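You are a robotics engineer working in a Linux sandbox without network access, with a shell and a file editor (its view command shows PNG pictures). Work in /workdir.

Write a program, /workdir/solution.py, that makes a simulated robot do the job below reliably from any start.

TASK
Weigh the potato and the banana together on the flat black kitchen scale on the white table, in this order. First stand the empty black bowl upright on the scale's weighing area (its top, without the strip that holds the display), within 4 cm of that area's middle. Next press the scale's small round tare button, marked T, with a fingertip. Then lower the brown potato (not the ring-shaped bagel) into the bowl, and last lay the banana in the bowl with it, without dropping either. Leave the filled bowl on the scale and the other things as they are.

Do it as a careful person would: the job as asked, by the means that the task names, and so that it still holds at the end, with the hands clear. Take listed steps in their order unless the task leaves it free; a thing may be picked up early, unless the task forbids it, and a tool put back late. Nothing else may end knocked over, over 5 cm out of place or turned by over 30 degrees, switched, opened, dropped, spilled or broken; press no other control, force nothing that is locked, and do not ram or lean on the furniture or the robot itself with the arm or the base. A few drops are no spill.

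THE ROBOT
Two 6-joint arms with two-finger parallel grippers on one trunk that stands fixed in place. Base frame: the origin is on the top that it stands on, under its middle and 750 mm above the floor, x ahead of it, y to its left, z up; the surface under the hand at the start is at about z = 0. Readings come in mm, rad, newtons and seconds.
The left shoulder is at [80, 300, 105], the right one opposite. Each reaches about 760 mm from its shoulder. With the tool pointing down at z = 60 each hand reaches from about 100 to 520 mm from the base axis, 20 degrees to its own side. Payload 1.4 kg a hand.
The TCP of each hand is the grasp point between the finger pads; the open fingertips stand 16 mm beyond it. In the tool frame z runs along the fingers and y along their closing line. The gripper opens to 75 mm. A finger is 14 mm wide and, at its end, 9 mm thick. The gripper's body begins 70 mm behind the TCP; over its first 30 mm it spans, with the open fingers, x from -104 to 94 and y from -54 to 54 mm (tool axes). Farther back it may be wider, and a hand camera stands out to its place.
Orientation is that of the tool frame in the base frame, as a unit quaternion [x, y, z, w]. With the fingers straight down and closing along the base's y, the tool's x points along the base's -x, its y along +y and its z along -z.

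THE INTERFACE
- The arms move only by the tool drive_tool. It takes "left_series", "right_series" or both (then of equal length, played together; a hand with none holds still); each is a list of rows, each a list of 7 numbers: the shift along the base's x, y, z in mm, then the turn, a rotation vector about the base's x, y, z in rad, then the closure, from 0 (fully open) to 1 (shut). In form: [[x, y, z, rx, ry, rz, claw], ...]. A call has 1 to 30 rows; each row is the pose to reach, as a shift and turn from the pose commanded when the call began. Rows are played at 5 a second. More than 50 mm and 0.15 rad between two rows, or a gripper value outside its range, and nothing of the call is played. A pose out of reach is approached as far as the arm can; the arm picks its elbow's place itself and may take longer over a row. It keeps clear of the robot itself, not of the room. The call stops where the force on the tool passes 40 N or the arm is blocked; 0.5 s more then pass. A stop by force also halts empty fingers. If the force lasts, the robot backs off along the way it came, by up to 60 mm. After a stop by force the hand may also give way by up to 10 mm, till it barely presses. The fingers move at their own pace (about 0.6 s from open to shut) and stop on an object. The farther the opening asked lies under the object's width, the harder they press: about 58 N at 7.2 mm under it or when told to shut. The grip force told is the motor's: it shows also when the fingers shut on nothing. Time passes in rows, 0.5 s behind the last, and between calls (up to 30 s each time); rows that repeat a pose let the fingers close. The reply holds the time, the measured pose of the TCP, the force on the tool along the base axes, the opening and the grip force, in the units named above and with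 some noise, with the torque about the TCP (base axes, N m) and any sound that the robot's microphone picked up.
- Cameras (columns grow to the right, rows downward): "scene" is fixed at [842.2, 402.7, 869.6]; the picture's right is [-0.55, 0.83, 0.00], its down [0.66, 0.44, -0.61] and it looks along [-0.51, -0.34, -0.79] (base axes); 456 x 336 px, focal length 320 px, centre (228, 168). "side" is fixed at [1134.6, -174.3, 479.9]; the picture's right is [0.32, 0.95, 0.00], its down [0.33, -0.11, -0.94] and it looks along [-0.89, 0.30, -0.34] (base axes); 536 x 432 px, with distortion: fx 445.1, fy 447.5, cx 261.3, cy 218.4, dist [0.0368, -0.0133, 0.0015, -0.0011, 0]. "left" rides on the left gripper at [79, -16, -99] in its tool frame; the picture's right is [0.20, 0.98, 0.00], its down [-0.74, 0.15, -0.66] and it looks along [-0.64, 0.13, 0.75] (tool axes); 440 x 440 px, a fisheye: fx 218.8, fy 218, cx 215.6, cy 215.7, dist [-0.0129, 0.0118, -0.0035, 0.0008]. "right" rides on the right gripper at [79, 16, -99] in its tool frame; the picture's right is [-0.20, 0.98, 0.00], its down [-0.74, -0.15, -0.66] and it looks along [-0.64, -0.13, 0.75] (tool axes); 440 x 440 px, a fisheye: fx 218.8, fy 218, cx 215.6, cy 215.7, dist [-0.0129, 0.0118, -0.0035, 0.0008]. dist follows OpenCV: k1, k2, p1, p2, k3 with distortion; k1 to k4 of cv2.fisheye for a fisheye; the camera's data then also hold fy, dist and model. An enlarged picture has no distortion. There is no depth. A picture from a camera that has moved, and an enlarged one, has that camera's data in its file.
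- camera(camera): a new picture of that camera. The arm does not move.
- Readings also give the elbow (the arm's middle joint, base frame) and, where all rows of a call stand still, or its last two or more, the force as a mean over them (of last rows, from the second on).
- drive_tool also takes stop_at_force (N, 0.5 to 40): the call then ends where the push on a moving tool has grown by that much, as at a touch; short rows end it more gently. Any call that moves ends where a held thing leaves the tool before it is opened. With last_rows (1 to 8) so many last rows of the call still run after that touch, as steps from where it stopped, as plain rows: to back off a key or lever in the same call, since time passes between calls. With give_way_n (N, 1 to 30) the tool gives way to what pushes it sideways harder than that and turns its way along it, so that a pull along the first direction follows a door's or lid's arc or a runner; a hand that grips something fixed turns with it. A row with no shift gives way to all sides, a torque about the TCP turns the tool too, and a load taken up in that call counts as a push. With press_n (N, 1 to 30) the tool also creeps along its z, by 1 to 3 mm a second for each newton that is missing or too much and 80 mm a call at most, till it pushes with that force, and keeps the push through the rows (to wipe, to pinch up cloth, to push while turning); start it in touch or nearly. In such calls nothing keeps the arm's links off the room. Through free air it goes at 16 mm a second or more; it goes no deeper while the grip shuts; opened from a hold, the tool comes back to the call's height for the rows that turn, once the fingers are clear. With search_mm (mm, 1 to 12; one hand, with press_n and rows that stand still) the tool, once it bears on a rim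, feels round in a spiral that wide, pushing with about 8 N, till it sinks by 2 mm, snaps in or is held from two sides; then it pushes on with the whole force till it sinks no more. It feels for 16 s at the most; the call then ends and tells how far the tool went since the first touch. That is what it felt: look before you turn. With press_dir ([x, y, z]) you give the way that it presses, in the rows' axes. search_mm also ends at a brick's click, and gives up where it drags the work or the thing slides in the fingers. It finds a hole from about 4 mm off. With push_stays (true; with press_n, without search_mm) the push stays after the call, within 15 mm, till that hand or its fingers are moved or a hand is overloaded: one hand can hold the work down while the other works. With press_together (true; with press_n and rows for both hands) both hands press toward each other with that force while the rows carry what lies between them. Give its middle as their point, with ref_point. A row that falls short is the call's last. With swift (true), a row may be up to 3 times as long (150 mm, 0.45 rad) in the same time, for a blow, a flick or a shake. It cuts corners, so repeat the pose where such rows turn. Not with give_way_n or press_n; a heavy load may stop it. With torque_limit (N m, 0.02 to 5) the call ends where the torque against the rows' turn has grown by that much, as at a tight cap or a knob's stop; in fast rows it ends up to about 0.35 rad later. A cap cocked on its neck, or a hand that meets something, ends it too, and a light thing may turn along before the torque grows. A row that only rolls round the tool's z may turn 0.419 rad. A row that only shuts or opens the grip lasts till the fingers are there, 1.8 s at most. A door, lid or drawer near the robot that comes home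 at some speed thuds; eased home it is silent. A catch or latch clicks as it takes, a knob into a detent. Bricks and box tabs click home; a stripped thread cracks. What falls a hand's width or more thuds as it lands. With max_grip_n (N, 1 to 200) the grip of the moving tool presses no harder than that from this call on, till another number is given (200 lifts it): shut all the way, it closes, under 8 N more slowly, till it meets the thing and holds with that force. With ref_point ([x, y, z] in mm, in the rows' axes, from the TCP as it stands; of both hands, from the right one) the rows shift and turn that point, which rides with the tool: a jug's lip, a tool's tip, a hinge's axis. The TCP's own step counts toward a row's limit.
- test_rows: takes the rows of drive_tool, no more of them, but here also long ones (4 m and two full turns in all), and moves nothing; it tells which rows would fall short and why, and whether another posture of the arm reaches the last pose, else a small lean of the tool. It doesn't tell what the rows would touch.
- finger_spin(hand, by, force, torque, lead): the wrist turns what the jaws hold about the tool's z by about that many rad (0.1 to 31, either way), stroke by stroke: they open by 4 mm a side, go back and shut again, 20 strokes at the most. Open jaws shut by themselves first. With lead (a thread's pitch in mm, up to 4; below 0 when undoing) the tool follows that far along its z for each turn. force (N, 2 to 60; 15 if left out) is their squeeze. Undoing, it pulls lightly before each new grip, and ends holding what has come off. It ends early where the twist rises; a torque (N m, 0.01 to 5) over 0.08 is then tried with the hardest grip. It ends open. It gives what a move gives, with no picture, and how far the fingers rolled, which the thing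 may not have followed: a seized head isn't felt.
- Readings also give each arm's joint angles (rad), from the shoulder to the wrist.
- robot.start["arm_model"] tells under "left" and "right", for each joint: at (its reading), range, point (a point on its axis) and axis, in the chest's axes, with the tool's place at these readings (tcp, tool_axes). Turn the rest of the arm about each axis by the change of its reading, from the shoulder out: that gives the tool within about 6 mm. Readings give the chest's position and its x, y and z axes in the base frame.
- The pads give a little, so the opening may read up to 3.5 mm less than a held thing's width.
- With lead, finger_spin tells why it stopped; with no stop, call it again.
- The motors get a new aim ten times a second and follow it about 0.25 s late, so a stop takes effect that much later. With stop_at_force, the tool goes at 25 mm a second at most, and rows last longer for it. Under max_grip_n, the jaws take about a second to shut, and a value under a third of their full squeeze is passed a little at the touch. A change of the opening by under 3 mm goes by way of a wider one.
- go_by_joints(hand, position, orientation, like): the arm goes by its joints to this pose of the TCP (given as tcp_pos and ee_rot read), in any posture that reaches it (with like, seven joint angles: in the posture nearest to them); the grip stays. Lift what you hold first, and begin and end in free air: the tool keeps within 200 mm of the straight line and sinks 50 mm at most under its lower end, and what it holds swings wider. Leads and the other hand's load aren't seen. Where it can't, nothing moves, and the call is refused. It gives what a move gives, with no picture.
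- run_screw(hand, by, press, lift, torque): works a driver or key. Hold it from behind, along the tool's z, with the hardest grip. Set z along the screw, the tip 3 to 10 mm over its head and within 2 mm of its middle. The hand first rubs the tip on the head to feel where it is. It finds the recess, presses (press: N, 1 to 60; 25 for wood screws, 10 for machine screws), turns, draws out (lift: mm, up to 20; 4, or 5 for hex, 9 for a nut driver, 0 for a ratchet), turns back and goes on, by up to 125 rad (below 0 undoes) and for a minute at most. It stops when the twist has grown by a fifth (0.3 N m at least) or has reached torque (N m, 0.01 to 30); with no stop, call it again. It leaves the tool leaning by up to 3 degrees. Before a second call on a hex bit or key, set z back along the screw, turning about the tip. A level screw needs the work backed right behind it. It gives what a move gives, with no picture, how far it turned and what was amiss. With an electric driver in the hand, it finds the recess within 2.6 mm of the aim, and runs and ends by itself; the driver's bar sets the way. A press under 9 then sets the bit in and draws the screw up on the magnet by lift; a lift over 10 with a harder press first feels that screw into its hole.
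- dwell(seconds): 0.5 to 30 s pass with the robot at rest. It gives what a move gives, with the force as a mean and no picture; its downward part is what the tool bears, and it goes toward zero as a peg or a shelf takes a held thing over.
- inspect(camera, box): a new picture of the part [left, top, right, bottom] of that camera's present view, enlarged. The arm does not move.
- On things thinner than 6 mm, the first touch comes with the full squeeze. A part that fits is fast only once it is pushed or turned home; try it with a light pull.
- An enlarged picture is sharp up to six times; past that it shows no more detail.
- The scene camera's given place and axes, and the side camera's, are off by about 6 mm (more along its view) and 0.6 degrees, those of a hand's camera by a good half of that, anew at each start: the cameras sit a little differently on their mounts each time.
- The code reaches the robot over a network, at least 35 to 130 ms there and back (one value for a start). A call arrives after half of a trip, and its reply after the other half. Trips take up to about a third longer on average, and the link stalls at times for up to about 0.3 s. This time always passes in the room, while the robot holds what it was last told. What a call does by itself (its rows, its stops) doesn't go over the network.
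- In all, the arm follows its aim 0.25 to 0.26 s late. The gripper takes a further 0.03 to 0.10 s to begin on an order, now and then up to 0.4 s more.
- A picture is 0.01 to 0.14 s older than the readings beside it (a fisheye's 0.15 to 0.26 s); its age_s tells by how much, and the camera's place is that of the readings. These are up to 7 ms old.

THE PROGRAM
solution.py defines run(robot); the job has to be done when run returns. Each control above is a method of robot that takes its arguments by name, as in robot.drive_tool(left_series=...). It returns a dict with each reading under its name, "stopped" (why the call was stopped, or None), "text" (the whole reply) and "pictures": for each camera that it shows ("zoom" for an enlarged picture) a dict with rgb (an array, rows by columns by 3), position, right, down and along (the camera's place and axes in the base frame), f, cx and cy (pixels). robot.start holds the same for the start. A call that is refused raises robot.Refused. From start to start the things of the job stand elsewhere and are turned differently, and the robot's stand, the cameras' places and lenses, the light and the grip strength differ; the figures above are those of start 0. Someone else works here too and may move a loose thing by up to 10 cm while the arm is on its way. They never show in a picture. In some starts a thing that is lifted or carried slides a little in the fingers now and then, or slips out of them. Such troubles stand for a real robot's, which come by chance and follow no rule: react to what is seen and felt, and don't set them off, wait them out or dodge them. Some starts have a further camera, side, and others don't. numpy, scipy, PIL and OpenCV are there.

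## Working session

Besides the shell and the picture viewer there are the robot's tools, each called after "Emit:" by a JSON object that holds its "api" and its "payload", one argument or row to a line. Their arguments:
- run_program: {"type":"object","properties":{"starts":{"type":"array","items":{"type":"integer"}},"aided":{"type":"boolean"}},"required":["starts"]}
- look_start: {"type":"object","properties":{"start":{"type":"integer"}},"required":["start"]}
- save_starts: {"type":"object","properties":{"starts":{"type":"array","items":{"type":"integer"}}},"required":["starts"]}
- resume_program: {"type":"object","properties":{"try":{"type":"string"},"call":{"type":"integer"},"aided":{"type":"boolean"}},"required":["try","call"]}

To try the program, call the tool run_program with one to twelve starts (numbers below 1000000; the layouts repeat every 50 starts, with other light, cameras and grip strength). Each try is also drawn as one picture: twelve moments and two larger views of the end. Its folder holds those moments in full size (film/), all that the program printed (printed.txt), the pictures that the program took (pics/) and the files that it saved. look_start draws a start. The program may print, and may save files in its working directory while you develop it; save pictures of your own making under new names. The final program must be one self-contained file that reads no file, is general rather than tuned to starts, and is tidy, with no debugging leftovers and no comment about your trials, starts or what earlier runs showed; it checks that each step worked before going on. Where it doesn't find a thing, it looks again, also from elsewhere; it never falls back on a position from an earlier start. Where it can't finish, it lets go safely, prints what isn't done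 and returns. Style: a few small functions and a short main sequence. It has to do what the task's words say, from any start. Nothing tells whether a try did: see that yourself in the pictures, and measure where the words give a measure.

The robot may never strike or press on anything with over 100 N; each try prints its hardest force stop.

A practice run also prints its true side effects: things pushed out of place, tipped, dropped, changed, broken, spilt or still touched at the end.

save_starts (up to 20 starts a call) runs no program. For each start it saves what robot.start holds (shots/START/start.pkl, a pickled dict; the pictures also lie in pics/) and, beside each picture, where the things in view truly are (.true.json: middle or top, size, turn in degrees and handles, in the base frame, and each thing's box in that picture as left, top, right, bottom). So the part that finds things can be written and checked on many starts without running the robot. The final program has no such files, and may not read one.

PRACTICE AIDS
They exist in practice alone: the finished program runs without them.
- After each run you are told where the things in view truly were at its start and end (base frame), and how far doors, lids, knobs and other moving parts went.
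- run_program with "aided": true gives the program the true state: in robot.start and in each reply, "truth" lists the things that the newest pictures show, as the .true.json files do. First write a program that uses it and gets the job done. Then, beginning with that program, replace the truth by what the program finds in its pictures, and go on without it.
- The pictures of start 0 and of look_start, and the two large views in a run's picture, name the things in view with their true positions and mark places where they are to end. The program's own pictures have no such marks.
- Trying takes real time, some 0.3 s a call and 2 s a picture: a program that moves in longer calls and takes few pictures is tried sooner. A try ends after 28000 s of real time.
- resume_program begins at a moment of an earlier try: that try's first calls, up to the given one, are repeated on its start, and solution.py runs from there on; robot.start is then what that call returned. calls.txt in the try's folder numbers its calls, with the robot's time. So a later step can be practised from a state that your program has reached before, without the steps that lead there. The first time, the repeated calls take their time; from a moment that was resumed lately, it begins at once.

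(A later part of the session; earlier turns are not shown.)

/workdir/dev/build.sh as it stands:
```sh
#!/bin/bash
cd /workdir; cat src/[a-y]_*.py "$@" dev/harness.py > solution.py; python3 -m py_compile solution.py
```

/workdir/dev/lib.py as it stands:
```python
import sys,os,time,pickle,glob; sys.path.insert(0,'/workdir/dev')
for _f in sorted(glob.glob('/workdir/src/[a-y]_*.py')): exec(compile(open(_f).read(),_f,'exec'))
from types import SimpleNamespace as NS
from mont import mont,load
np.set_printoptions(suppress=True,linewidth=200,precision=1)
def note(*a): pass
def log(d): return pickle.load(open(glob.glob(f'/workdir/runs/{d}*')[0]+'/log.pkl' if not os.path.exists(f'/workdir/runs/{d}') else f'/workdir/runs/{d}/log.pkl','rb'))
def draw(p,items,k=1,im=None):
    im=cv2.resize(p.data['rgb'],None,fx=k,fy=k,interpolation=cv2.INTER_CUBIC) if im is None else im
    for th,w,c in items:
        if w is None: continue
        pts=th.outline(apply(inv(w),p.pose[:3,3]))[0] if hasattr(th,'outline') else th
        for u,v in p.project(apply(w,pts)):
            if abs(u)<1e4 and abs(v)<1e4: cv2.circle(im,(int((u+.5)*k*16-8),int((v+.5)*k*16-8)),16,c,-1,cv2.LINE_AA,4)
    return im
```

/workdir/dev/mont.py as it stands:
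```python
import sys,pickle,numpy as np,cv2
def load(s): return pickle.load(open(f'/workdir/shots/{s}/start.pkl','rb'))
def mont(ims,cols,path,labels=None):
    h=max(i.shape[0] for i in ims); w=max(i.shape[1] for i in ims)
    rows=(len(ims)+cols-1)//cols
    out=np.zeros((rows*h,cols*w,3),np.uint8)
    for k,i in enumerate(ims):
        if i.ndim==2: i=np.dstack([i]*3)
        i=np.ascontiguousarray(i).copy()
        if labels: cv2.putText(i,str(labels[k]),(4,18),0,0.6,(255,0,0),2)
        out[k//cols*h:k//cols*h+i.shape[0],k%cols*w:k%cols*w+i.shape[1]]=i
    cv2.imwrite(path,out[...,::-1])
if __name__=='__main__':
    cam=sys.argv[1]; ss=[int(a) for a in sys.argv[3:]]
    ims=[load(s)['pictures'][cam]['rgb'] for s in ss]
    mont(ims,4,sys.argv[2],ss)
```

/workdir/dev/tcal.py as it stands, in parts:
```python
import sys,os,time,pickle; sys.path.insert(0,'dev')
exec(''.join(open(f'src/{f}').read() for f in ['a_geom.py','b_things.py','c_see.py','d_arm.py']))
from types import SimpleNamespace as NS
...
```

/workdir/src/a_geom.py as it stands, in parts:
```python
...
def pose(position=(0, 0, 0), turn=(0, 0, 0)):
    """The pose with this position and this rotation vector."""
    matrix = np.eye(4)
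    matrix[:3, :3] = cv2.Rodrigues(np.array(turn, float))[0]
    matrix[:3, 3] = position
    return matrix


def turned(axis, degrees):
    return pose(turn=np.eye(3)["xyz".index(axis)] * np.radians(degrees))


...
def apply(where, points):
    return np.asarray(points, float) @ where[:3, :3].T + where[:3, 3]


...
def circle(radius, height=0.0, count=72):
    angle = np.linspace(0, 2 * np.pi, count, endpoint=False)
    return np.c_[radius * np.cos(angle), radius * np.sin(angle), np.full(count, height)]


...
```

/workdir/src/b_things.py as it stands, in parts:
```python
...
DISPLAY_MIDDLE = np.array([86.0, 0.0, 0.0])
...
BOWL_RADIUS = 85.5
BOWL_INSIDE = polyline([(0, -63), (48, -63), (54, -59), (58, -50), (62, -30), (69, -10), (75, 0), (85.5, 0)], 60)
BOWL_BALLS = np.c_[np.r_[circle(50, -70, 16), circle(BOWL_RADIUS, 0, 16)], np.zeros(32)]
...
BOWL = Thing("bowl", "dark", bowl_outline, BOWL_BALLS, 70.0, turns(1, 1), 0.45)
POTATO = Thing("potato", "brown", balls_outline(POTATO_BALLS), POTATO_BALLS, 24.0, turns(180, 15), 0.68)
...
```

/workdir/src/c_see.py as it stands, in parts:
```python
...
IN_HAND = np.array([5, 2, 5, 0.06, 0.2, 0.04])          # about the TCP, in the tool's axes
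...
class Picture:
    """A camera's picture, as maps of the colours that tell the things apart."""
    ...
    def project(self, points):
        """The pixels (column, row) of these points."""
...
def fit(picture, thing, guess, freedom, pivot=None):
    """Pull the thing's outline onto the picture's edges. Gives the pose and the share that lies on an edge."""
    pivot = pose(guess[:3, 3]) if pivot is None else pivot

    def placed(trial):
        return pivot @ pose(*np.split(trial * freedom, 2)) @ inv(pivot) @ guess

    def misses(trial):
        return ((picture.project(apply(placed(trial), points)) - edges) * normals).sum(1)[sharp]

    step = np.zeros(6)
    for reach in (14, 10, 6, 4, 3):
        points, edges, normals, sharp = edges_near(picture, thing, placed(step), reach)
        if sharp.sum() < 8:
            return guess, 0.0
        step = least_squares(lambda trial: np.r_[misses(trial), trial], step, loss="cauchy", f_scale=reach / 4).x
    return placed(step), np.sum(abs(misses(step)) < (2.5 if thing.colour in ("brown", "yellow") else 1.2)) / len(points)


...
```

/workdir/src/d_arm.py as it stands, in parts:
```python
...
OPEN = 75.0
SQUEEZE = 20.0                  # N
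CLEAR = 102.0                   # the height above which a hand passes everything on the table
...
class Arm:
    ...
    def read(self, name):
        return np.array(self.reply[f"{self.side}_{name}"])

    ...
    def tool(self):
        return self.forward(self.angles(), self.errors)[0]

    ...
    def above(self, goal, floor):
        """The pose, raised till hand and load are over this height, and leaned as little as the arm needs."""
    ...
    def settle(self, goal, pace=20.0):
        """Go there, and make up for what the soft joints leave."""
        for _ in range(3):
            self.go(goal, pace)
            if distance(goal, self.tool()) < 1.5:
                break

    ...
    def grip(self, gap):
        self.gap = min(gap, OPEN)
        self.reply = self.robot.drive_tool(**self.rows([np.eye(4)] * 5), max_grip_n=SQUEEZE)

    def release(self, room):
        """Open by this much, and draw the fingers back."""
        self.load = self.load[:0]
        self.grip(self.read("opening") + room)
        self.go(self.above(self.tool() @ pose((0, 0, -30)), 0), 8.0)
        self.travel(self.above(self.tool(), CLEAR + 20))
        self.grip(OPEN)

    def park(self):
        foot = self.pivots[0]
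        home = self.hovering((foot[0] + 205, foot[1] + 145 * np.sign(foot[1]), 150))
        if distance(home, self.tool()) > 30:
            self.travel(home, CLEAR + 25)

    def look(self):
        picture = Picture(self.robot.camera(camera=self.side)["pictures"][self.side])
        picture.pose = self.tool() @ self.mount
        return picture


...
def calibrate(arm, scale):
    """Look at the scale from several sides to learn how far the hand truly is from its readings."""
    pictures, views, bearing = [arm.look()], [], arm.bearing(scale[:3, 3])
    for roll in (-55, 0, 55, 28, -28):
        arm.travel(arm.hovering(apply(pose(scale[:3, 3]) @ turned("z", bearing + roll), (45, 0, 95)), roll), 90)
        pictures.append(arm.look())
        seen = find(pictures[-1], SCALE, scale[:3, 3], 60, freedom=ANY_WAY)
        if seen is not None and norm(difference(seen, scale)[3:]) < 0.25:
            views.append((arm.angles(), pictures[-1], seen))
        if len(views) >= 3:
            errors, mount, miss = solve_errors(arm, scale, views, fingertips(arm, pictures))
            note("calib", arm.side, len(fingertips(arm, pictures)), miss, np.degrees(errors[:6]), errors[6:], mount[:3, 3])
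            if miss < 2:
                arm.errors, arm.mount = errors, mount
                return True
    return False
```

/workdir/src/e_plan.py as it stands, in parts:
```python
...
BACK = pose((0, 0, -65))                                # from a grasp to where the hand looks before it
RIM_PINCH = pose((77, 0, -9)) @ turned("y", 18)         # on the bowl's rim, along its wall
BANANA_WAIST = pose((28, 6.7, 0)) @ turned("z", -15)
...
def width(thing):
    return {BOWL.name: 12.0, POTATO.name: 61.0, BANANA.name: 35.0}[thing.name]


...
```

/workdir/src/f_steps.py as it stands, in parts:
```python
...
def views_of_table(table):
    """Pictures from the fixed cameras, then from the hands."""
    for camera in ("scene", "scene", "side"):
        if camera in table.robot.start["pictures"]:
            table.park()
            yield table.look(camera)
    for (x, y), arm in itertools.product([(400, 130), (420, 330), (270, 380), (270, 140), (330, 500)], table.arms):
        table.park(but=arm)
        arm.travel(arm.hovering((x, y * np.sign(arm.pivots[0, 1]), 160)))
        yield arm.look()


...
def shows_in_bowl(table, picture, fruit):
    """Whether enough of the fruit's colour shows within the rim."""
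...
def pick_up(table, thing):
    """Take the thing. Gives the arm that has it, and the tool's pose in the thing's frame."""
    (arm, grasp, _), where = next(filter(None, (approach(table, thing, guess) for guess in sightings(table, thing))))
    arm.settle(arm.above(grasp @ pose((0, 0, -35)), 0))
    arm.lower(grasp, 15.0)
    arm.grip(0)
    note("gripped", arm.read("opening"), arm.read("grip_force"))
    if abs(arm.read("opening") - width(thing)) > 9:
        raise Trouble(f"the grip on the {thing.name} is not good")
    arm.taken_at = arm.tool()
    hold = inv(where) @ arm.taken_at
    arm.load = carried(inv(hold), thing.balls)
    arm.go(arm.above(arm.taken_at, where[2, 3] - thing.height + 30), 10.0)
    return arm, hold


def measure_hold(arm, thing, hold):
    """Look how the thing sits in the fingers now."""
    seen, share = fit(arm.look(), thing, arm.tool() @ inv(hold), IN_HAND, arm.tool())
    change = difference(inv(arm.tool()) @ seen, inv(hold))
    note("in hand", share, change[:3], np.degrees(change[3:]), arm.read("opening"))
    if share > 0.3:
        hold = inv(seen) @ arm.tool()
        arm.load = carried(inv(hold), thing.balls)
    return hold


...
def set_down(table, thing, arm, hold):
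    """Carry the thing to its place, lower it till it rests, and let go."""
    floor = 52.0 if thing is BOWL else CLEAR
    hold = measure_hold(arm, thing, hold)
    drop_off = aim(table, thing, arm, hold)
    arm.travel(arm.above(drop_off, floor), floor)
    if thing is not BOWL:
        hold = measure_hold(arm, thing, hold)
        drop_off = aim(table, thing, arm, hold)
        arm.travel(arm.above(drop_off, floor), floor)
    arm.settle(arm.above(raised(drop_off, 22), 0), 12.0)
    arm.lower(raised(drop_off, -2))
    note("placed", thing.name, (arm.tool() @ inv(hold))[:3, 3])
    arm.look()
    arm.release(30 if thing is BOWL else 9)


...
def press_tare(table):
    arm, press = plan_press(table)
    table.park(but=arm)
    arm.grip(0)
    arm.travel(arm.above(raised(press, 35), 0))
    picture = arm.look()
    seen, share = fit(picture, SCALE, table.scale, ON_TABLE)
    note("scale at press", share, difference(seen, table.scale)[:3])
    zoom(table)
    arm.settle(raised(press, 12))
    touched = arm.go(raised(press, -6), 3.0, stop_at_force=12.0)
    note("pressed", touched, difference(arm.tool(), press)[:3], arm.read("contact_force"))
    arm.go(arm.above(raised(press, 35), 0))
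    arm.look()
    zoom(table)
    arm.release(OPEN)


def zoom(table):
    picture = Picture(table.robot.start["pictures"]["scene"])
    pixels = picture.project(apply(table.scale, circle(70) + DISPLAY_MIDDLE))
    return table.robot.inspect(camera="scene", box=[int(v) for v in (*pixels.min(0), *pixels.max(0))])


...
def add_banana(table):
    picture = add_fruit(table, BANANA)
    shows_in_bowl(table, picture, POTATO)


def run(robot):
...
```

```bash
cd /workdir && cut -c1-210 runs/007_start0/notes.txt
```

```text
[6] find scale [83. 83. 63. 27.] [411.3  24.1  18. ]
[10] find scale [84. 41. 36. 34.] [427.9  20.9  16.3]
[13] find scale [80. 37. 36. 33.] [430.4  19.4  18.9]
[15] find scale [90. 90. 35. 35.] [432.1  21.9  20.2]
[15] calib left 2 0.30 [ 0.7  0.5 -0.3  1.7  1.4 -0.2] [-11.8  -3.5] [  79.   -16.5 -101.2]
[20] find scale [82. 47. 46. 32.] [431.4  37.2  29.6]
[22] find scale [76. 75. 47. 33.] [425.6  40.2  27.1]
[24] find scale [80. 80. 35. 31.] [420.8  36.8  18.1]
[24] calib right 2 0.49 [ 0.9  0.2  0.7  0.2  4.3 -3.9] [-20.3  -0.3] [ 80.2  17.8 -97.7]
[29] find bowl [50. 39. 30. 27.] [459.  325.6  70. ]
[30] passes left 10 every row is in reach
[30] plan bowl left 12.92 [382.  325.6  61. ] [ 17.6  -0.  -54.2] [308.3  19.1  79. ] [ 17.6  -0.  -54.2]
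[34] find bowl [70. 68. 61.] [462.1 327.   70. ]
[34] seen [3.1 1.5 0. ] [ -0.   -0.  -20.6]
[35] passes left 7 every row is in reach
[36] passes left 7 every row is in reach
[36] plan bowl left 13.43 [385.5 334.5  61. ] [ 17.5  -1.7 -54.2] [311.   -0.9  79. ] [ 17.    4.6 -54.2]
[40] find bowl [86. 84. 79.] [460.8 325.6  70. ]
[40] seen [-1.3 -1.5  0. ] [ 0. -0. 21.]
[41] passes left 7 every row is in reach
[41] plan bowl left 12.99 [383.8 325.   61. ] [ 17.6   0.1 -54.2] [308.3  19.1  79. ] [ 17.6  -0.  -54.2]
[43] find bowl [85. 84. 83.] [460.4 325.   70. ]
[43] seen [-0.4 -0.5  0. ] [  0.    0.  -21.4]
[44] passes left 7 every row is in reach
[45] passes left 7 every row is in reach
[45] plan bowl left 13.36 [383.8 333.   61. ] [ 17.5  -1.8 -54.2] [311.   -0.9  79. ] [ 17.    4.6 -54.2]
[48] find bowl [84. 84. 82. 82.] [460.7 326.5  70. ]
[48] seen [0.3 1.4 0. ] [-0.  -0.  -7.6]
[52] lower [-0.6 -0.8 -0.5] [1.6 0.6 0.4]
[53] gripped 12.9 17.7
[55] in hand 0.77 [-1.5 -4.4 16.2] [13.   1.2  0.4] 10.2
[62] lower [-2.5  0.2 -2.5] [-0.9  3.   4. ]
[62] placed bowl [387.5  19.2  90.3]
[70] find bowl [73. 73. 72. 72.] [389.2  21.5  88. ]
[70] bowl off 4.86
[71] passes left 4 every row is in reach
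[71] press left 27.16 [495.6  80.8  37.5] [  5.  -15.8 -54.5] 31.32
[75] scale at press 0.25 [-3.   0.6 -0. ]
[80]    !! drive_tool None ['heard: click']
[80] pressed False [-0.5 -0.2 -2.8] [1.6 1.  3.7]
[91] find banana [99. 99. 99. 88.] [176.4 103.8  17.5]
[92] passes left 8 every row is in reach
[92] plan banana left 16.13 [202.1 116.7  20. ] [  0.  -0. -57.] [401.2  61.2  90.1] [ 25.5  20.3 -46.8]
[93] find potato [100.  57.  55.  46.] [ 292.9 -213.1   24. ]
[94] passes right 9 every row is in reach
[94] plan potato right 17.21 [ 292.9 -213.1   24. ] [  0.  -0. -57.] [403.7  17.7  52.3] [  8.7   8.  -55.8]
[97] find potato [100.  45.  38.   0.] [ 288.3 -212.2   24. ]
[97] seen [-4.6  0.9 -0. ] [0.  0.  0.4]
[99] lower [0.9 0.3 0.6] [0.2 0.8 1.4]
[100] gripped 59.5 17.0
[102] in hand 0.98 [ 2.5 -0.9 -1.4] [ 0.6 10.6  0.5] 59.5
[106] in hand 0.82 [ 0.9  0.3 -0.5] [-0.5 -0.6 -0.7] 59.5
[111] lower [-0.  0. -2.] [1.4 1.6 3.6]
[111] placed potato [403.3  17.4  52.3]
[119] find bowl [73. 72. 72. 13.] [399.1  27.1  88. ]
[119] bowl off 6.53
[119] area potato 2983.811
[119] find potato [95. 95. 95.] [414.9  33.7  49. ]
[121] find banana [99. 99. 98. 62.] [176.4 103.6  17.5]
[122] passes left 8 every row is in reach
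[123] passes left 8 every row is in reach
[123] plan banana left 24.15 [201.2 116.6  21. ] [ 14.7  -0.4 -55.1] [408.   74.2  96.6] [ 29.6  28.1 -39.8]
[126] find banana [97. 97. 66. 43.] [183.9 102.7  17.5]
[126] seen [ 7.5 -0.9  0. ] [ 0.  -0.  -1.8]
[129] lower [ 0.8 -1.  -0.4] [-0.9  0.7  1.1]
[130] gripped 29.9 15.9
[132] in hand 0.93 [1.5 0.1 2.2] [-7.8 -0.5 -2.4] 29.7
[135] in hand 0.98 [ 2.1 -0.9 -0.8] [ 2.2 -0.7 -2.1] 29.6
[140] lower [ 1.3 -0.4 -1.4] [ 3.  -3.  -0.9]
[140] placed banana [391.1  59.5  77.3]
[147] find bowl [69. 66.  6.] [400.3  32.2  88. ]
[147] bowl off 10.71
[147] area banana 3929.0251
[147] area potato 2531.7012
```

View /workdir/runs/007_start0/film.png

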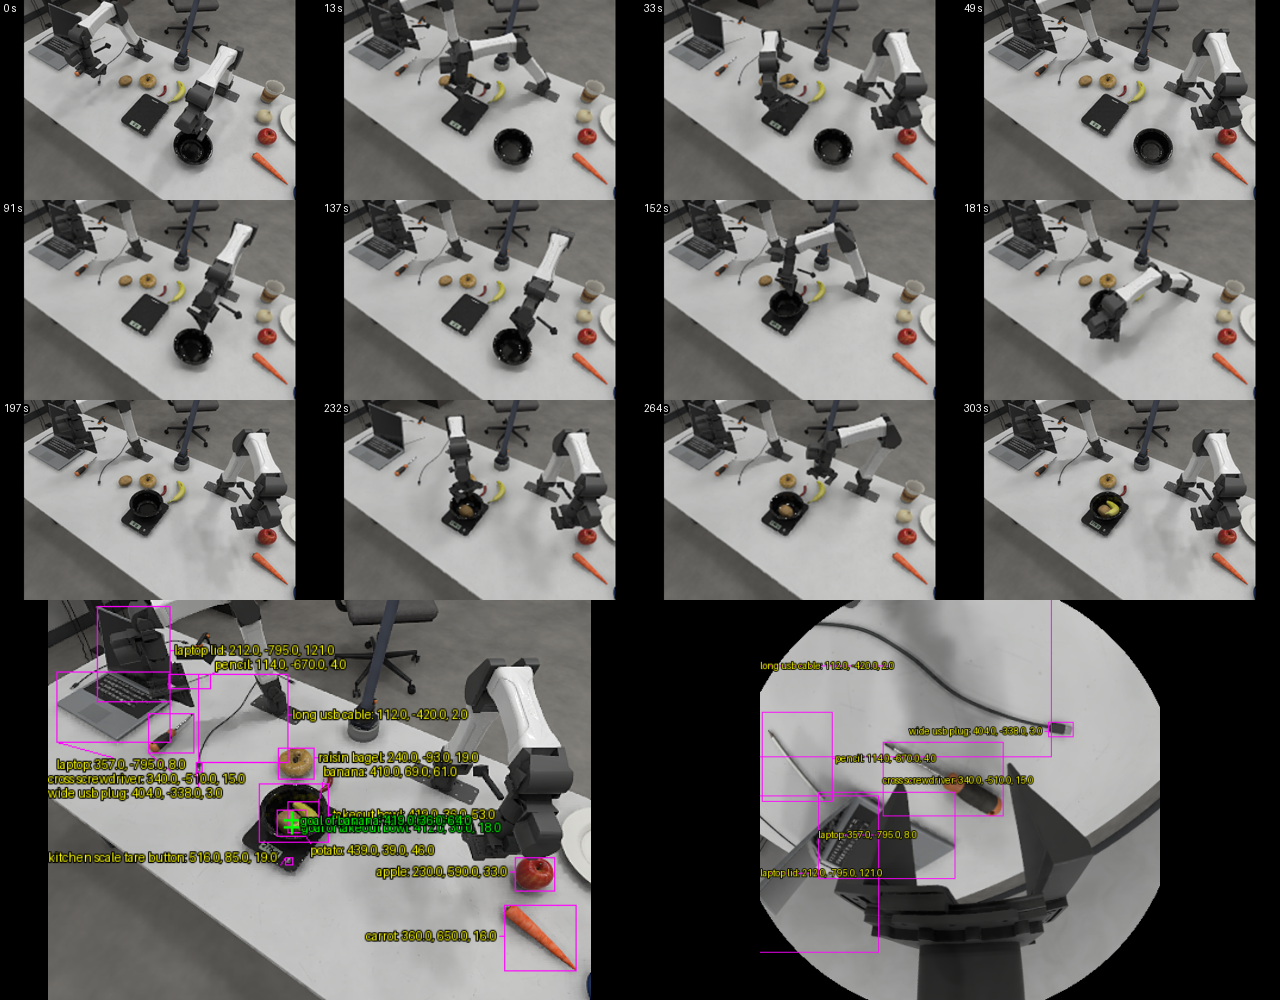

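```bash
cd /workdir && cat > dev/trace.py <<'E'
from lib import *
L=log(sys.argv[1]); last={}
lo,hi=(int(sys.argv[2]),int(sys.argv[3])) if len(sys.argv)>2 else (0,9999)
for i,(n,k,r) in enumerate(L):
    out=[]
    for t in r.get('truth',[]):
        if t['name'] in('takeout bowl','potato','banana','raisin bagel','kitchen scale','chilli'):
            v=(*[int(x) for x in t['centre']],t.get('tilt'))
            if t['name'] in last and v!=last[t['name']]: out.append(f"{t['name'].split()[-1]} {v}")
            last[t['name']]=v
    side=next((s for s in('left','right') if s+'_series' in k),None)
    if out and lo<=i<=hi: print(i+1,n[:5],side and n=='drive_tool' and (np.array(r[side+'_tcp_pos']).round(),r[side+'_opening']) or '',*out)
E
cd dev; python3 trace.py 007_start0; python3 - <<'E'
from lib import *
L=log('007_start0'); ims=[];lab=[]
for i,(n,k,r) in enumerate(L):
    if n in('camera','inspect') and i>46:
        for c,p in r['pictures'].items():
            if c!='scene': ims.append(cv2.resize(p['rgb'],(380,380*p['rgb'].shape[0]//p['rgb'].shape[1]),interpolation=cv2.INTER_AREA)[:380]); lab.append(i+1)
mont(ims,5,'../view/a.png',lab)
E
```

```text
53 drive (array([406., 351.,  67.]), 12.9) bowl (478, 325, 36, 1)
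54 drive (array([406., 349.,  94.]), 10.2) bowl (469, 328, 46, 14)
56 drive (array([402., 349., 145.]), 9.9) bowl (464, 328, 93, 16)
57 drive (array([327.,   4., 117.]), 9.7) bowl (402, 23, 79, 7)
58 drive (array([327.,   3., 104.]), 9.7) bowl (402, 22, 66, 7)
59 drive (array([327.,   4., 101.]), 9.7) bowl (402, 23, 62, 7)
60 drive (array([326.,   4., 101.]), 9.7) bowl (403, 24, 63, 7)
61 drive (array([328.,   4.,  82.]), 9.9) bowl (408, 26, 53, 1)
62 drive (array([329.,   4.,  80.]), 9.9) bowl (409, 26, 53, 0)
100 drive (array([ 313., -201.,   28.]), 59.5) potato (313, -205, 24, 0)
101 drive (array([ 313., -201.,   56.]), 59.5) potato (314, -205, 51, 0)
103 drive (array([ 313., -199.,  131.]), 59.5) potato (313, -204, 126, 0)
104 drive (array([394., -28., 137.]), 59.5) potato (399, -28, 132, 16)
105 drive (array([421.,  24., 137.]), 59.5) potato (425, 26, 131, 20)
107 drive (array([418.,  28.,  76.]), 59.5) potato (423, 29, 69, 20)
108 drive (array([424.,  29.,  80.]), 59.5) potato (427, 32, 74, 20)
109 drive (array([422.,  27.,  76.]), 59.5) potato (425, 30, 70, 20)
110 drive (array([423.,  27.,  56.]), 59.5) bowl (412, 28, 53, 0) potato (426, 30, 50, 20)
111 drive (array([423.,  28.,  55.]), 59.5) bowl (413, 28, 53, 0) potato (427, 30, 50, 20)
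113 drive (array([424.,  28.,  54.]), 68.5) bowl (419, 34, 53, 0) potato (436, 42, 46, 1)
114 drive (array([420.,  21.,  78.]), 68.5) potato (436, 42, 46, 0)
130 drive (array([223., 114.,  22.]), 29.9) banana (205, 109, 17, None)
131 drive (array([223., 115.,  53.]), 29.7) banana (205, 110, 46, None)
133 drive (array([222., 116., 128.]), 29.6) banana (204, 111, 121, None)
134 drive (array([432.,  72., 171.]), 29.6) banana (417, 63, 154, None)
136 drive (array([428.,  74., 168.]), 29.6) banana (416, 66, 152, None)
137 drive (array([426.,  75., 119.]), 29.6) banana (414, 67, 102, None)
138 drive (array([429.,  75., 119.]), 29.6) banana (416, 65, 102, None)
139 drive (array([428.,  75., 121.]), 29.6) banana (416, 65, 104, None)
140 drive (array([426.,  76.,  96.]), 29.6) banana (414, 67, 79, None)
142 drive (array([427.,  76.,  97.]), 38.4) bowl (420, 36, 53, 0) potato (436, 41, 46, 4) banana (412, 71, 63, None)
143 drive (array([410.,  62., 120.]), 38.4) potato (435, 40, 46, 7) banana (410, 70, 62, None)
144 drive (array([408.,  62., 145.]), 38.4) potato (435, 40, 46, 8) banana (409, 69, 62, None)
145 drive (array([408.,  62., 145.]), 75.3) bowl (419, 36, 53, 0) potato (439, 39, 46, 0) banana (410, 69, 61, None)
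```

View /workdir/view/a.png

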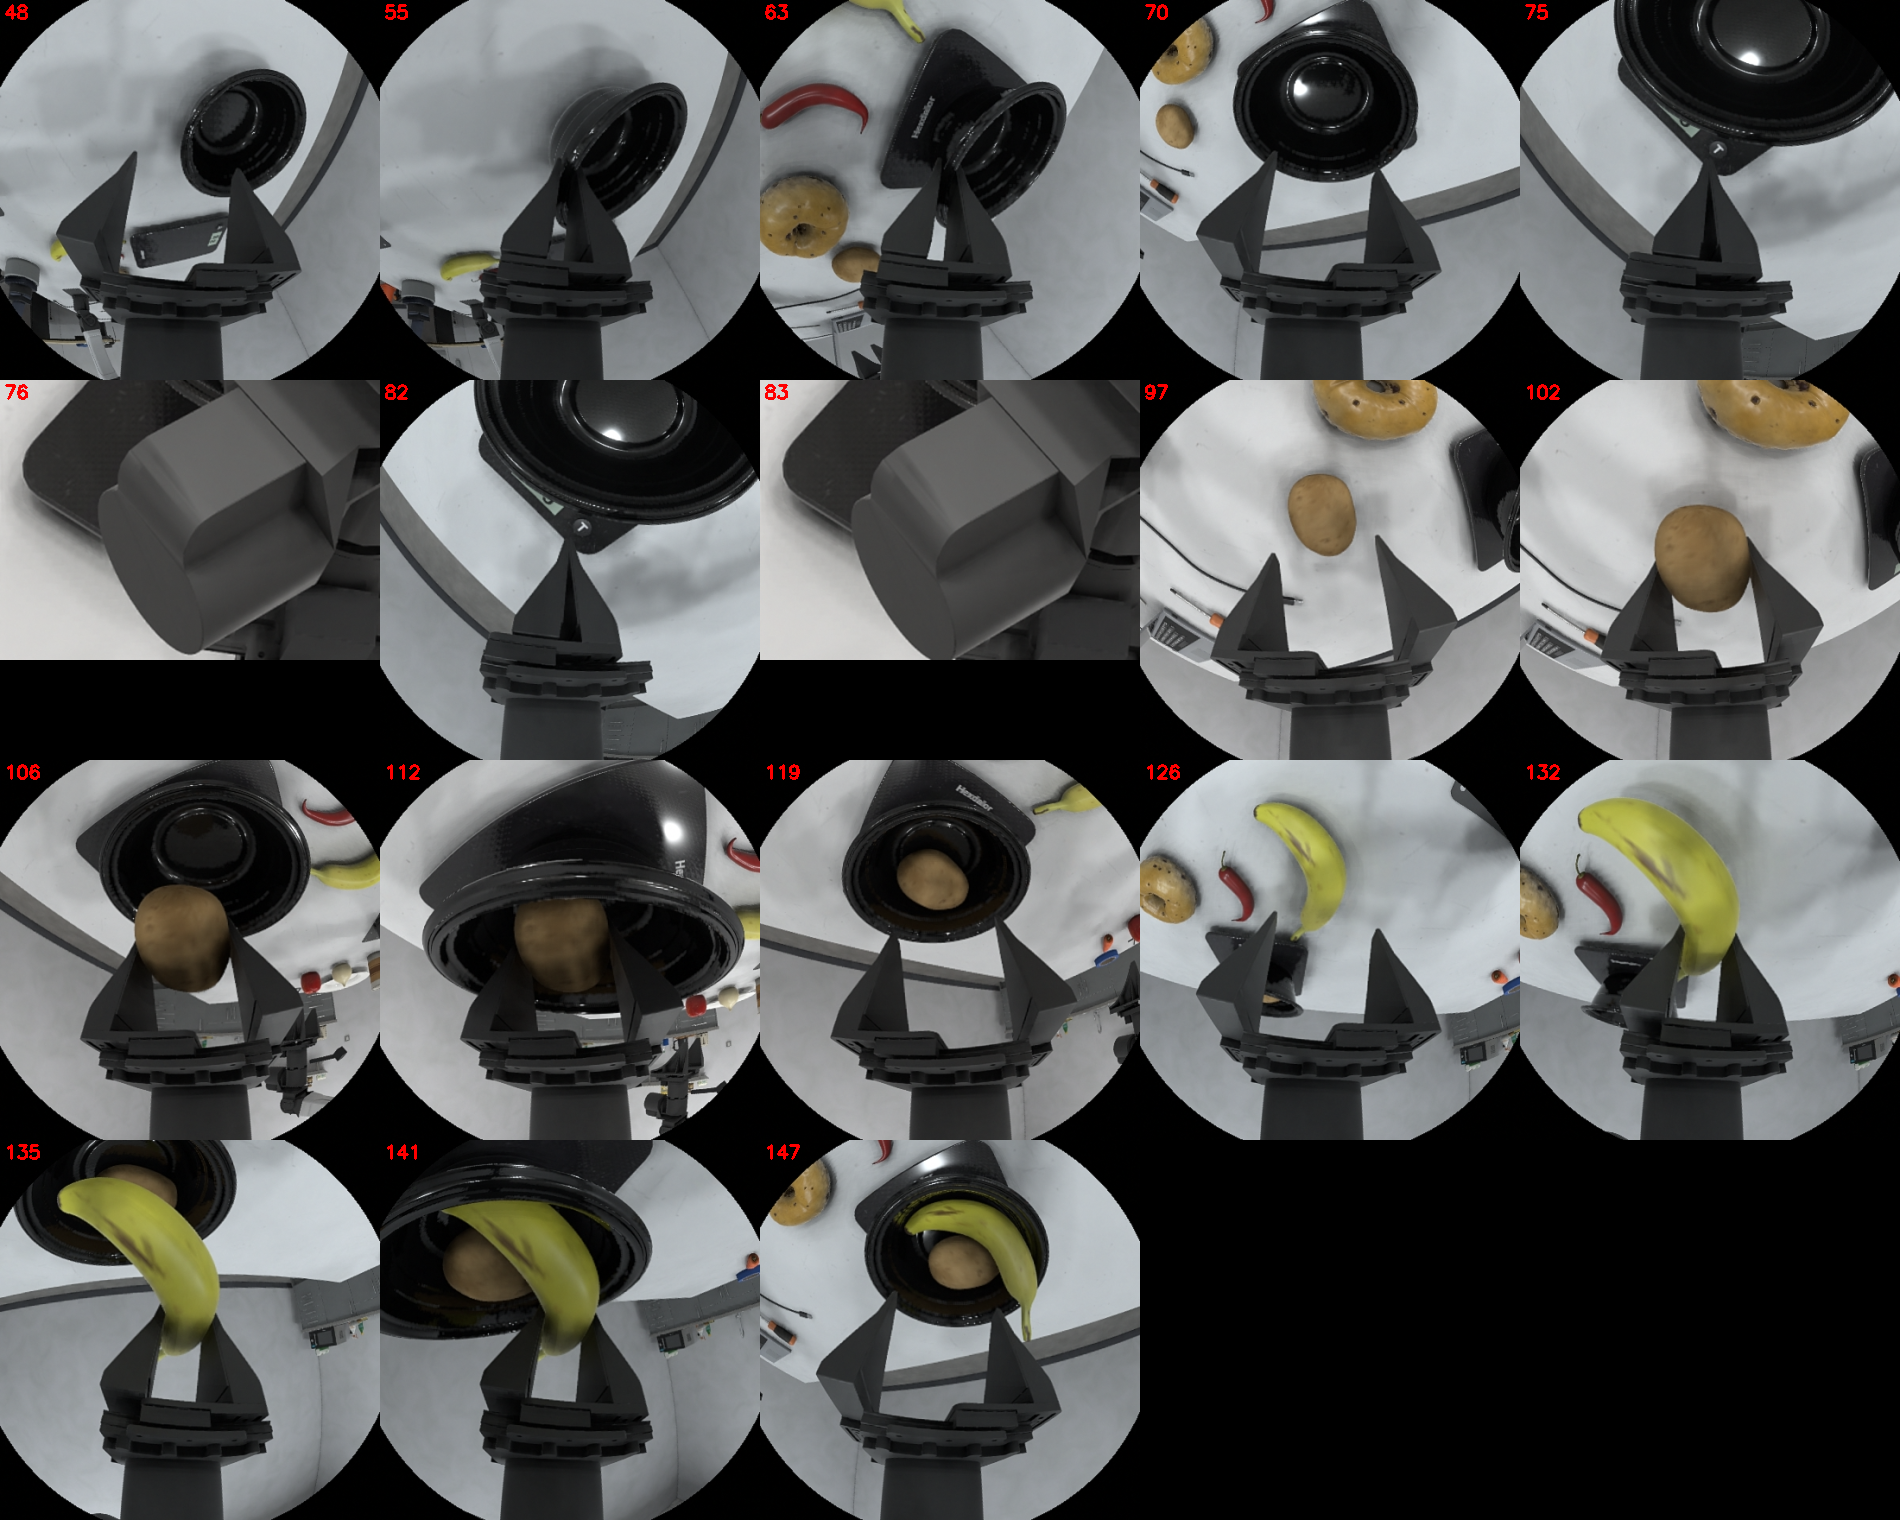

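```bash
cd /workdir && python3 - <<'E'
def sub(f,*pairs):
    p='/workdir/src/'+f; s=open(p).read()
    for a,b in pairs:
        assert s.count(a)==1,(f,a,s.count(a)); s=s.replace(a,b)
    open(p,'w').write(s)
open('/workdir/dev/ed.py','w').write('''def sub(f,*pairs):
    p='/workdir/src/'+f; s=open(p).read()
    for a,b in pairs:
        assert s.count(a)==1,(f,a,s.count(a)); s=s.replace(a,b)
    open(p,'w').write(s)
''')
sub('c_see.py',('''    pivot = pose(guess[:3, 3]) if pivot is None else pivot
''','''    pivot = pose(guess[:3, 3]) if pivot is None else pivot
    freedom = freedom * (1, 1, 1, 1, 1, thing is not BOWL)
'''))
sub('b_things.py',('[(0, -63), (48, -63), (54, -59),','[(0, -66), (48, -66), (54, -60),'))
sub('e_plan.py',('pose((77, 0, -9)) @ turned("y", 18)         # on the bowl\'s rim, along its wall','pose((78, 0, -2)) @ turned("y", 33) @ pose((0, 0, -14))     # the outer finger bears on the lip and on the wall'))
sub('d_arm.py',('SQUEEZE = 20.0 ','SQUEEZE = 25.0 '))
sub('f_steps.py',('''    seen, share = fit(arm.look(), thing, arm.tool() @ inv(hold), IN_HAND, arm.tool())
''','''    freedom = IN_HAND * np.repeat([1, thing is not POTATO], 3)
    seen, share = fit(arm.look(), thing, arm.tool() @ inv(hold), freedom, arm.tool())
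'''),('''    arm.settle(arm.above(grasp @ pose((0, 0, -35)), 0))
''','''    if thing is not POTATO:
        arm.grip(width(thing) + 32)
    arm.settle(arm.above(grasp @ pose((0, 0, -38)), 0))
'''),('''    zoom(table)
    arm.settle''','''    arm.settle'''),('''    arm.look()
    zoom(table)
    arm.release(OPEN)
''','''    arm.release(OPEN)
    zoom(table)
'''),('''    picture = Picture(table.robot.start["pictures"]["scene"])
    pixels = picture.project(apply(table.scale, circle(70) + DISPLAY_MIDDLE))
    return table.robot.inspect(camera="scene", box=[int(v) for v in (*pixels.min(0), *pixels.max(0))])
''','''    table.park()
    for camera in ("scene", "side"):
        if camera in table.robot.start["pictures"]:
            picture = Picture(table.robot.start["pictures"][camera])
            pixels = picture.project(apply(table.scale, np.r_[circle(130), circle(110, 100)]))
            table.robot.inspect(camera=camera, box=[int(v) for v in (*pixels.min(0).clip(0), *np.minimum(pixels.max(0), picture.light.shape[::-1]))])
'''),('''    shows_in_bowl(table, picture, POTATO)
''','''    shows_in_bowl(table, picture, POTATO)
    zoom(table)
'''),('''    arm.look()
    arm.release(30''','''    arm.release(30'''))
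E
dev/build.sh
```

```text
(no output)
```

Emit:
{"api": "run_program", "payload": {
  "starts": [1,4,6,8],
  "aided": true
}}

```text
start 1: the program ran to its end; ended at 48 s after 25 calls; force stops 0; side effects: none; picture: runs/008_start1/film.png
truly, at the start (base frame, mm): takeout bowl middle [240.0, 309.0, 35.0], turned 125.0 degrees; kitchen scale pan top [412.0, 30.0, 18.0], turned 90.0 degrees; kitchen scale tare button middle [516.0, 85.0, 19.0], slid to -0.0 (shut 0.0, open 2.0); potato middle [358.0, -155.0, 24.0], turned -81.0 degrees; banana middle [205.0, 108.0, 16.0]; wide usb plug middle [404.0, -338.0, 3.0], turned 40.0 degrees; cross screwdriver middle [340.0, -510.0, 15.0], turned -172.0 degrees; raisin bagel middle [240.0, -93.0, 19.0]; kitchen scale middle [430.0, 30.0, 9.0], turned 90.0 degrees; chilli middle [241.0, 22.0, 9.0], turned 180.0 degrees; long usb cable middle [112.0, -420.0, 2.0]; carrot middle [360.0, 650.0, 16.0], turned -105.0 degrees; apple middle [230.0, 590.0, 33.0], turned -150.0 degrees; laptop power button middle [280.0, -629.0, 9.0], slid to -0.0 (shut 0.0, open 2.0); onion middle [120.0, 550.0, 39.0], turned -170.0 degrees
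truly, at the end (base frame, mm): takeout bowl middle [240.0, 309.0, 35.0], turned 125.0 degrees; kitchen scale pan top [412.0, 30.0, 18.0], turned 90.0 degrees; kitchen scale tare button middle [516.0, 85.0, 19.0], slid to -0.0 (shut 0.0, open 2.0); potato middle [358.0, -155.0, 24.0], turned -81.0 degrees; banana middle [205.0, 108.0, 16.0]; cross screwdriver middle [340.0, -510.0, 15.0], turned -172.0 degrees; apple middle [230.0, 590.0, 33.0], turned -150.0 degrees; long usb cable middle [112.0, -420.0, 2.0]; wide usb plug middle [404.0, -338.0, 3.0], turned 40.0 degrees; onion middle [120.0, 550.0, 39.0], turned -170.0 degrees; carrot middle [360.0, 650.0, 16.0], turned -105.0 degrees; tape wad middle [5.0, -408.0, 4.0], turned 150.0 degrees; pencil middle [114.0, -670.0, 4.0], turned 156.0 degrees; paper cup middle [-20.0, 530.0, 56.0], turned 180.0 degrees; laptop lid middle [212.0, -795.0, 121.0], turned to 108.1 degrees (shut 0.0, open 125.0); raisin bagel middle [240.0, -93.0, 19.0]
truly, parts that move: kitchen scale tare button slides from 0 (shut) to 2 (open) mm: -0 at the start, -0 to -0 on the way, -0 at the end; laptop power button slides from 0 (shut) to 2 (open) mm: -0 at the start, -0 to -0 on the way, -0 at the end; laptop lid turns from 0 (shut) to 125 (open) degrees: 108.1 at the start, 108.1 to 108.1 on the way, 108.1 at the end
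the right hand did not get to [421.  87. 118.]. Not done: find the scale, stand the bowl on the scale, tare, put the potato in the bowl, lay the banana in the bowl.

start 4: the program ran to its end; ended at 236 s after 131 calls; force stops 0; side effects: none; picture: runs/008_start4/film.png
truly, at the start (base frame, mm): takeout bowl middle [497.0, 217.0, 35.0], turned -19.0 degrees; kitchen scale pan top [412.0, -20.0, 18.0], turned 90.0 degrees; kitchen scale tare button middle [516.0, 35.0, 19.0], slid to -0.0 (shut 0.0, open 2.0); potato middle [241.0, -283.0, 24.0], turned 92.0 degrees; banana middle [205.0, 58.0, 16.0]; wide usb plug middle [404.0, -388.0, 3.0], turned 40.0 degrees; raisin bagel middle [240.0, -143.0, 19.0]; cross screwdriver middle [340.0, -560.0, 15.0], turned -172.0 degrees; kitchen scale middle [430.0, -20.0, 9.0], turned 90.0 degrees; carrot middle [360.0, 600.0, 16.0], turned -105.0 degrees; apple middle [230.0, 540.0, 33.0], turned -150.0 degrees; chilli middle [241.0, -28.0, 9.0], turned 180.0 degrees; long usb cable middle [112.0, -470.0, 2.0]; onion middle [120.0, 500.0, 39.0], turned -170.0 degrees; laptop power button middle [280.0, -679.0, 9.0], slid to -0.0 (shut 0.0, open 2.0); tape wad middle [5.0, -458.0, 4.0], turned 150.0 degrees
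truly, at the end (base frame, mm): takeout bowl middle [427.0, -17.0, 53.0], turned -21.0 degrees; kitchen scale pan top [412.0, -20.0, 18.0], turned 90.0 degrees; kitchen scale tare button middle [516.0, 35.0, 19.0], slid to -0.0 (shut 0.0, open 2.0); potato middle [437.0, -26.0, 46.0], turned 60.0 degrees; banana middle [429.0, 18.0, 62.0]; apple middle [230.0, 540.0, 33.0], turned -150.0 degrees; cross screwdriver middle [340.0, -560.0, 15.0], turned -172.0 degrees; carrot middle [360.0, 600.0, 16.0], turned -105.0 degrees; wide usb plug middle [404.0, -388.0, 3.0], turned 40.0 degrees; onion middle [120.0, 500.0, 39.0], turned -170.0 degrees; long usb cable middle [112.0, -470.0, 2.0]; tape wad middle [5.0, -458.0, 4.0], turned 150.0 degrees; paper cup middle [-20.0, 480.0, 56.0], turned 180.0 degrees; raisin bagel middle [240.0, -143.0, 19.0]; pencil middle [114.0, -720.0, 4.0], turned 156.0 degrees; dinner plate middle [50.0, 700.0, 13.0], turned 180.0 degrees
truly, parts that move: kitchen scale tare button slides from 0 (shut) to 2 (open) mm: -0 at the start, -0 to 2 on the way, -0 at the end; laptop power button slides from 0 (shut) to 2 (open) mm: -0 at the start, -0 to -0 on the way, -0 at the end; laptop lid turns from 0 (shut) to 125 (open) degrees: 108.1 at the start, 108.1 to 108.1 on the way, 108.1 at the end
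Done: the potato and the banana are in the tared bowl on the scale.

start 6: the program ran to its end; ended at 224 s after 136 calls; force stops 0; side effects: none; picture: runs/008_start6/film.png
truly, at the start (base frame, mm): takeout bowl middle [390.0, -253.0, 35.0], turned 112.0 degrees; kitchen scale pan top [238.0, 20.0, 18.0], turned -90.0 degrees; kitchen scale tare button middle [134.0, -35.0, 19.0], slid to -0.0 (shut 0.0, open 2.0); potato middle [405.0, 239.0, 24.0], turned -168.0 degrees; banana middle [445.0, -58.0, 16.0]; raisin bagel middle [410.0, 143.0, 19.0]; wide usb plug middle [246.0, 388.0, 3.0], turned -140.0 degrees; long usb cable middle [538.0, 470.0, 2.0]; onion middle [530.0, -500.0, 39.0], turned 10.0 degrees; apple middle [420.0, -540.0, 33.0], turned 30.0 degrees; chilli middle [409.0, 28.0, 9.0], turned 0.0 degrees; cross screwdriver middle [310.0, 560.0, 15.0], turned 8.0 degrees; carrot middle [290.0, -600.0, 16.0], turned 75.0 degrees; kitchen scale middle [220.0, 20.0, 9.0], turned -90.0 degrees; slim usb plug middle [736.0, 400.0, 3.0], turned -98.0 degrees; laptop power button middle [370.0, 679.0, 9.0], slid to -0.0 (shut 0.0, open 2.0)
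truly, at the end (base frame, mm): takeout bowl middle [260.0, 15.0, 53.0], turned 121.0 degrees; kitchen scale pan top [238.0, 20.0, 18.0], turned -90.0 degrees; kitchen scale tare button middle [134.0, -35.0, 19.0], slid to -0.0 (shut 0.0, open 2.0); potato middle [251.0, 5.0, 46.0], turned 156.0 degrees; banana middle [293.0, 26.0, 62.0]; wide usb plug middle [246.0, 388.0, 3.0], turned -140.0 degrees; cross screwdriver middle [310.0, 560.0, 15.0], turned 8.0 degrees; carrot middle [290.0, -600.0, 16.0], turned 75.0 degrees; apple middle [420.0, -540.0, 33.0], turned 30.0 degrees; onion middle [530.0, -500.0, 39.0], turned 10.0 degrees; long usb cable middle [538.0, 470.0, 2.0]; masking tape middle [260.0, -760.0, 13.0], turned 0.0 degrees; raisin bagel middle [410.0, 143.0, 19.0]; hex key middle [390.0, -770.0, 3.0], turned 85.0 degrees; pencil middle [536.0, 720.0, 4.0], turned -24.0 degrees; laptop middle [293.0, 845.0, 8.0], turned -90.0 degrees
truly, parts that move: kitchen scale tare button slides from 0 (shut) to 2 (open) mm: -0 at the start, -0 to 2 on the way, -0 at the end; laptop power button slides from 0 (shut) to 2 (open) mm: -0 at the start, -0 to -0 on the way, -0 at the end; laptop lid turns from 0 (shut) to 125 (open) degrees: 108.1 at the start, 108.1 to 108.1 on the way, 108.1 at the end
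Done: the potato and the banana are in the tared bowl on the scale.

start 8: the program ran to its end; ended at 229 s after 170 calls; force stops 0; side effects: none; picture: runs/008_start8/film.png
truly, at the start (base frame, mm): takeout bowl middle [408.0, -147.0, 35.0], turned 174.0 degrees; kitchen scale pan top [238.0, 120.0, 18.0], turned -90.0 degrees; kitchen scale tare button middle [134.0, 65.0, 19.0], slid to -0.0 (shut 0.0, open 2.0); potato middle [244.0, 332.0, 24.0], turned 40.0 degrees; banana middle [445.0, 42.0, 16.0]; raisin bagel middle [410.0, 243.0, 19.0]; apple middle [420.0, -440.0, 33.0], turned 30.0 degrees; onion middle [530.0, -400.0, 39.0], turned 10.0 degrees; chilli middle [409.0, 128.0, 9.0], turned 0.0 degrees; carrot middle [290.0, -500.0, 16.0], turned 75.0 degrees; wide usb plug middle [246.0, 488.0, 3.0], turned -140.0 degrees; kitchen scale middle [220.0, 120.0, 9.0], turned -90.0 degrees; paper cup middle [670.0, -380.0, 56.0], turned 0.0 degrees; long usb cable middle [538.0, 570.0, 2.0]; dinner plate middle [600.0, -600.0, 13.0], turned 0.0 degrees; hex key middle [390.0, -670.0, 3.0], turned 85.0 degrees
truly, at the end (base frame, mm): takeout bowl middle [255.0, 107.0, 53.0], turned 166.0 degrees; kitchen scale pan top [238.0, 120.0, 18.0], turned -90.0 degrees; kitchen scale tare button middle [134.0, 65.0, 19.0], slid to -0.0 (shut 0.0, open 2.0); potato middle [240.0, 98.0, 46.0], turned -84.0 degrees; banana middle [277.0, 80.0, 62.0]; carrot middle [290.0, -500.0, 16.0], turned 75.0 degrees; wide usb plug middle [246.0, 488.0, 3.0], turned -140.0 degrees; apple middle [420.0, -440.0, 33.0], turned 30.0 degrees; masking tape middle [260.0, -660.0, 13.0], turned 0.0 degrees; onion middle [530.0, -400.0, 39.0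], turned 10.0 degrees; raisin bagel middle [410.0, 243.0, 19.0]; hex key middle [390.0, -670.0, 3.0], turned 85.0 degrees; long usb cable middle [538.0, 570.0, 2.0]; kitchen scale middle [220.0, 120.0, 9.0], turned -90.0 degrees; chilli middle [409.0, 128.0, 9.0], turned 0.0 degrees; dinner plate middle [600.0, -600.0, 13.0], turned 0.0 degrees
truly, parts that move: kitchen scale tare button slides from 0 (shut) to 2 (open) mm: -0 at the start, -0 to 2 on the way, -0 at the end; laptop power button slides from 0 (shut) to 2 (open) mm: -0 at the start, -0 to -0 on the way, -0 at the end; clamp release lever turns from 0 (shut) to 20 (open) degrees: -0 at the start, -0 to -0 on the way, -0 at the end
Done: the potato and the banana are in the tared bowl on the scale.
```

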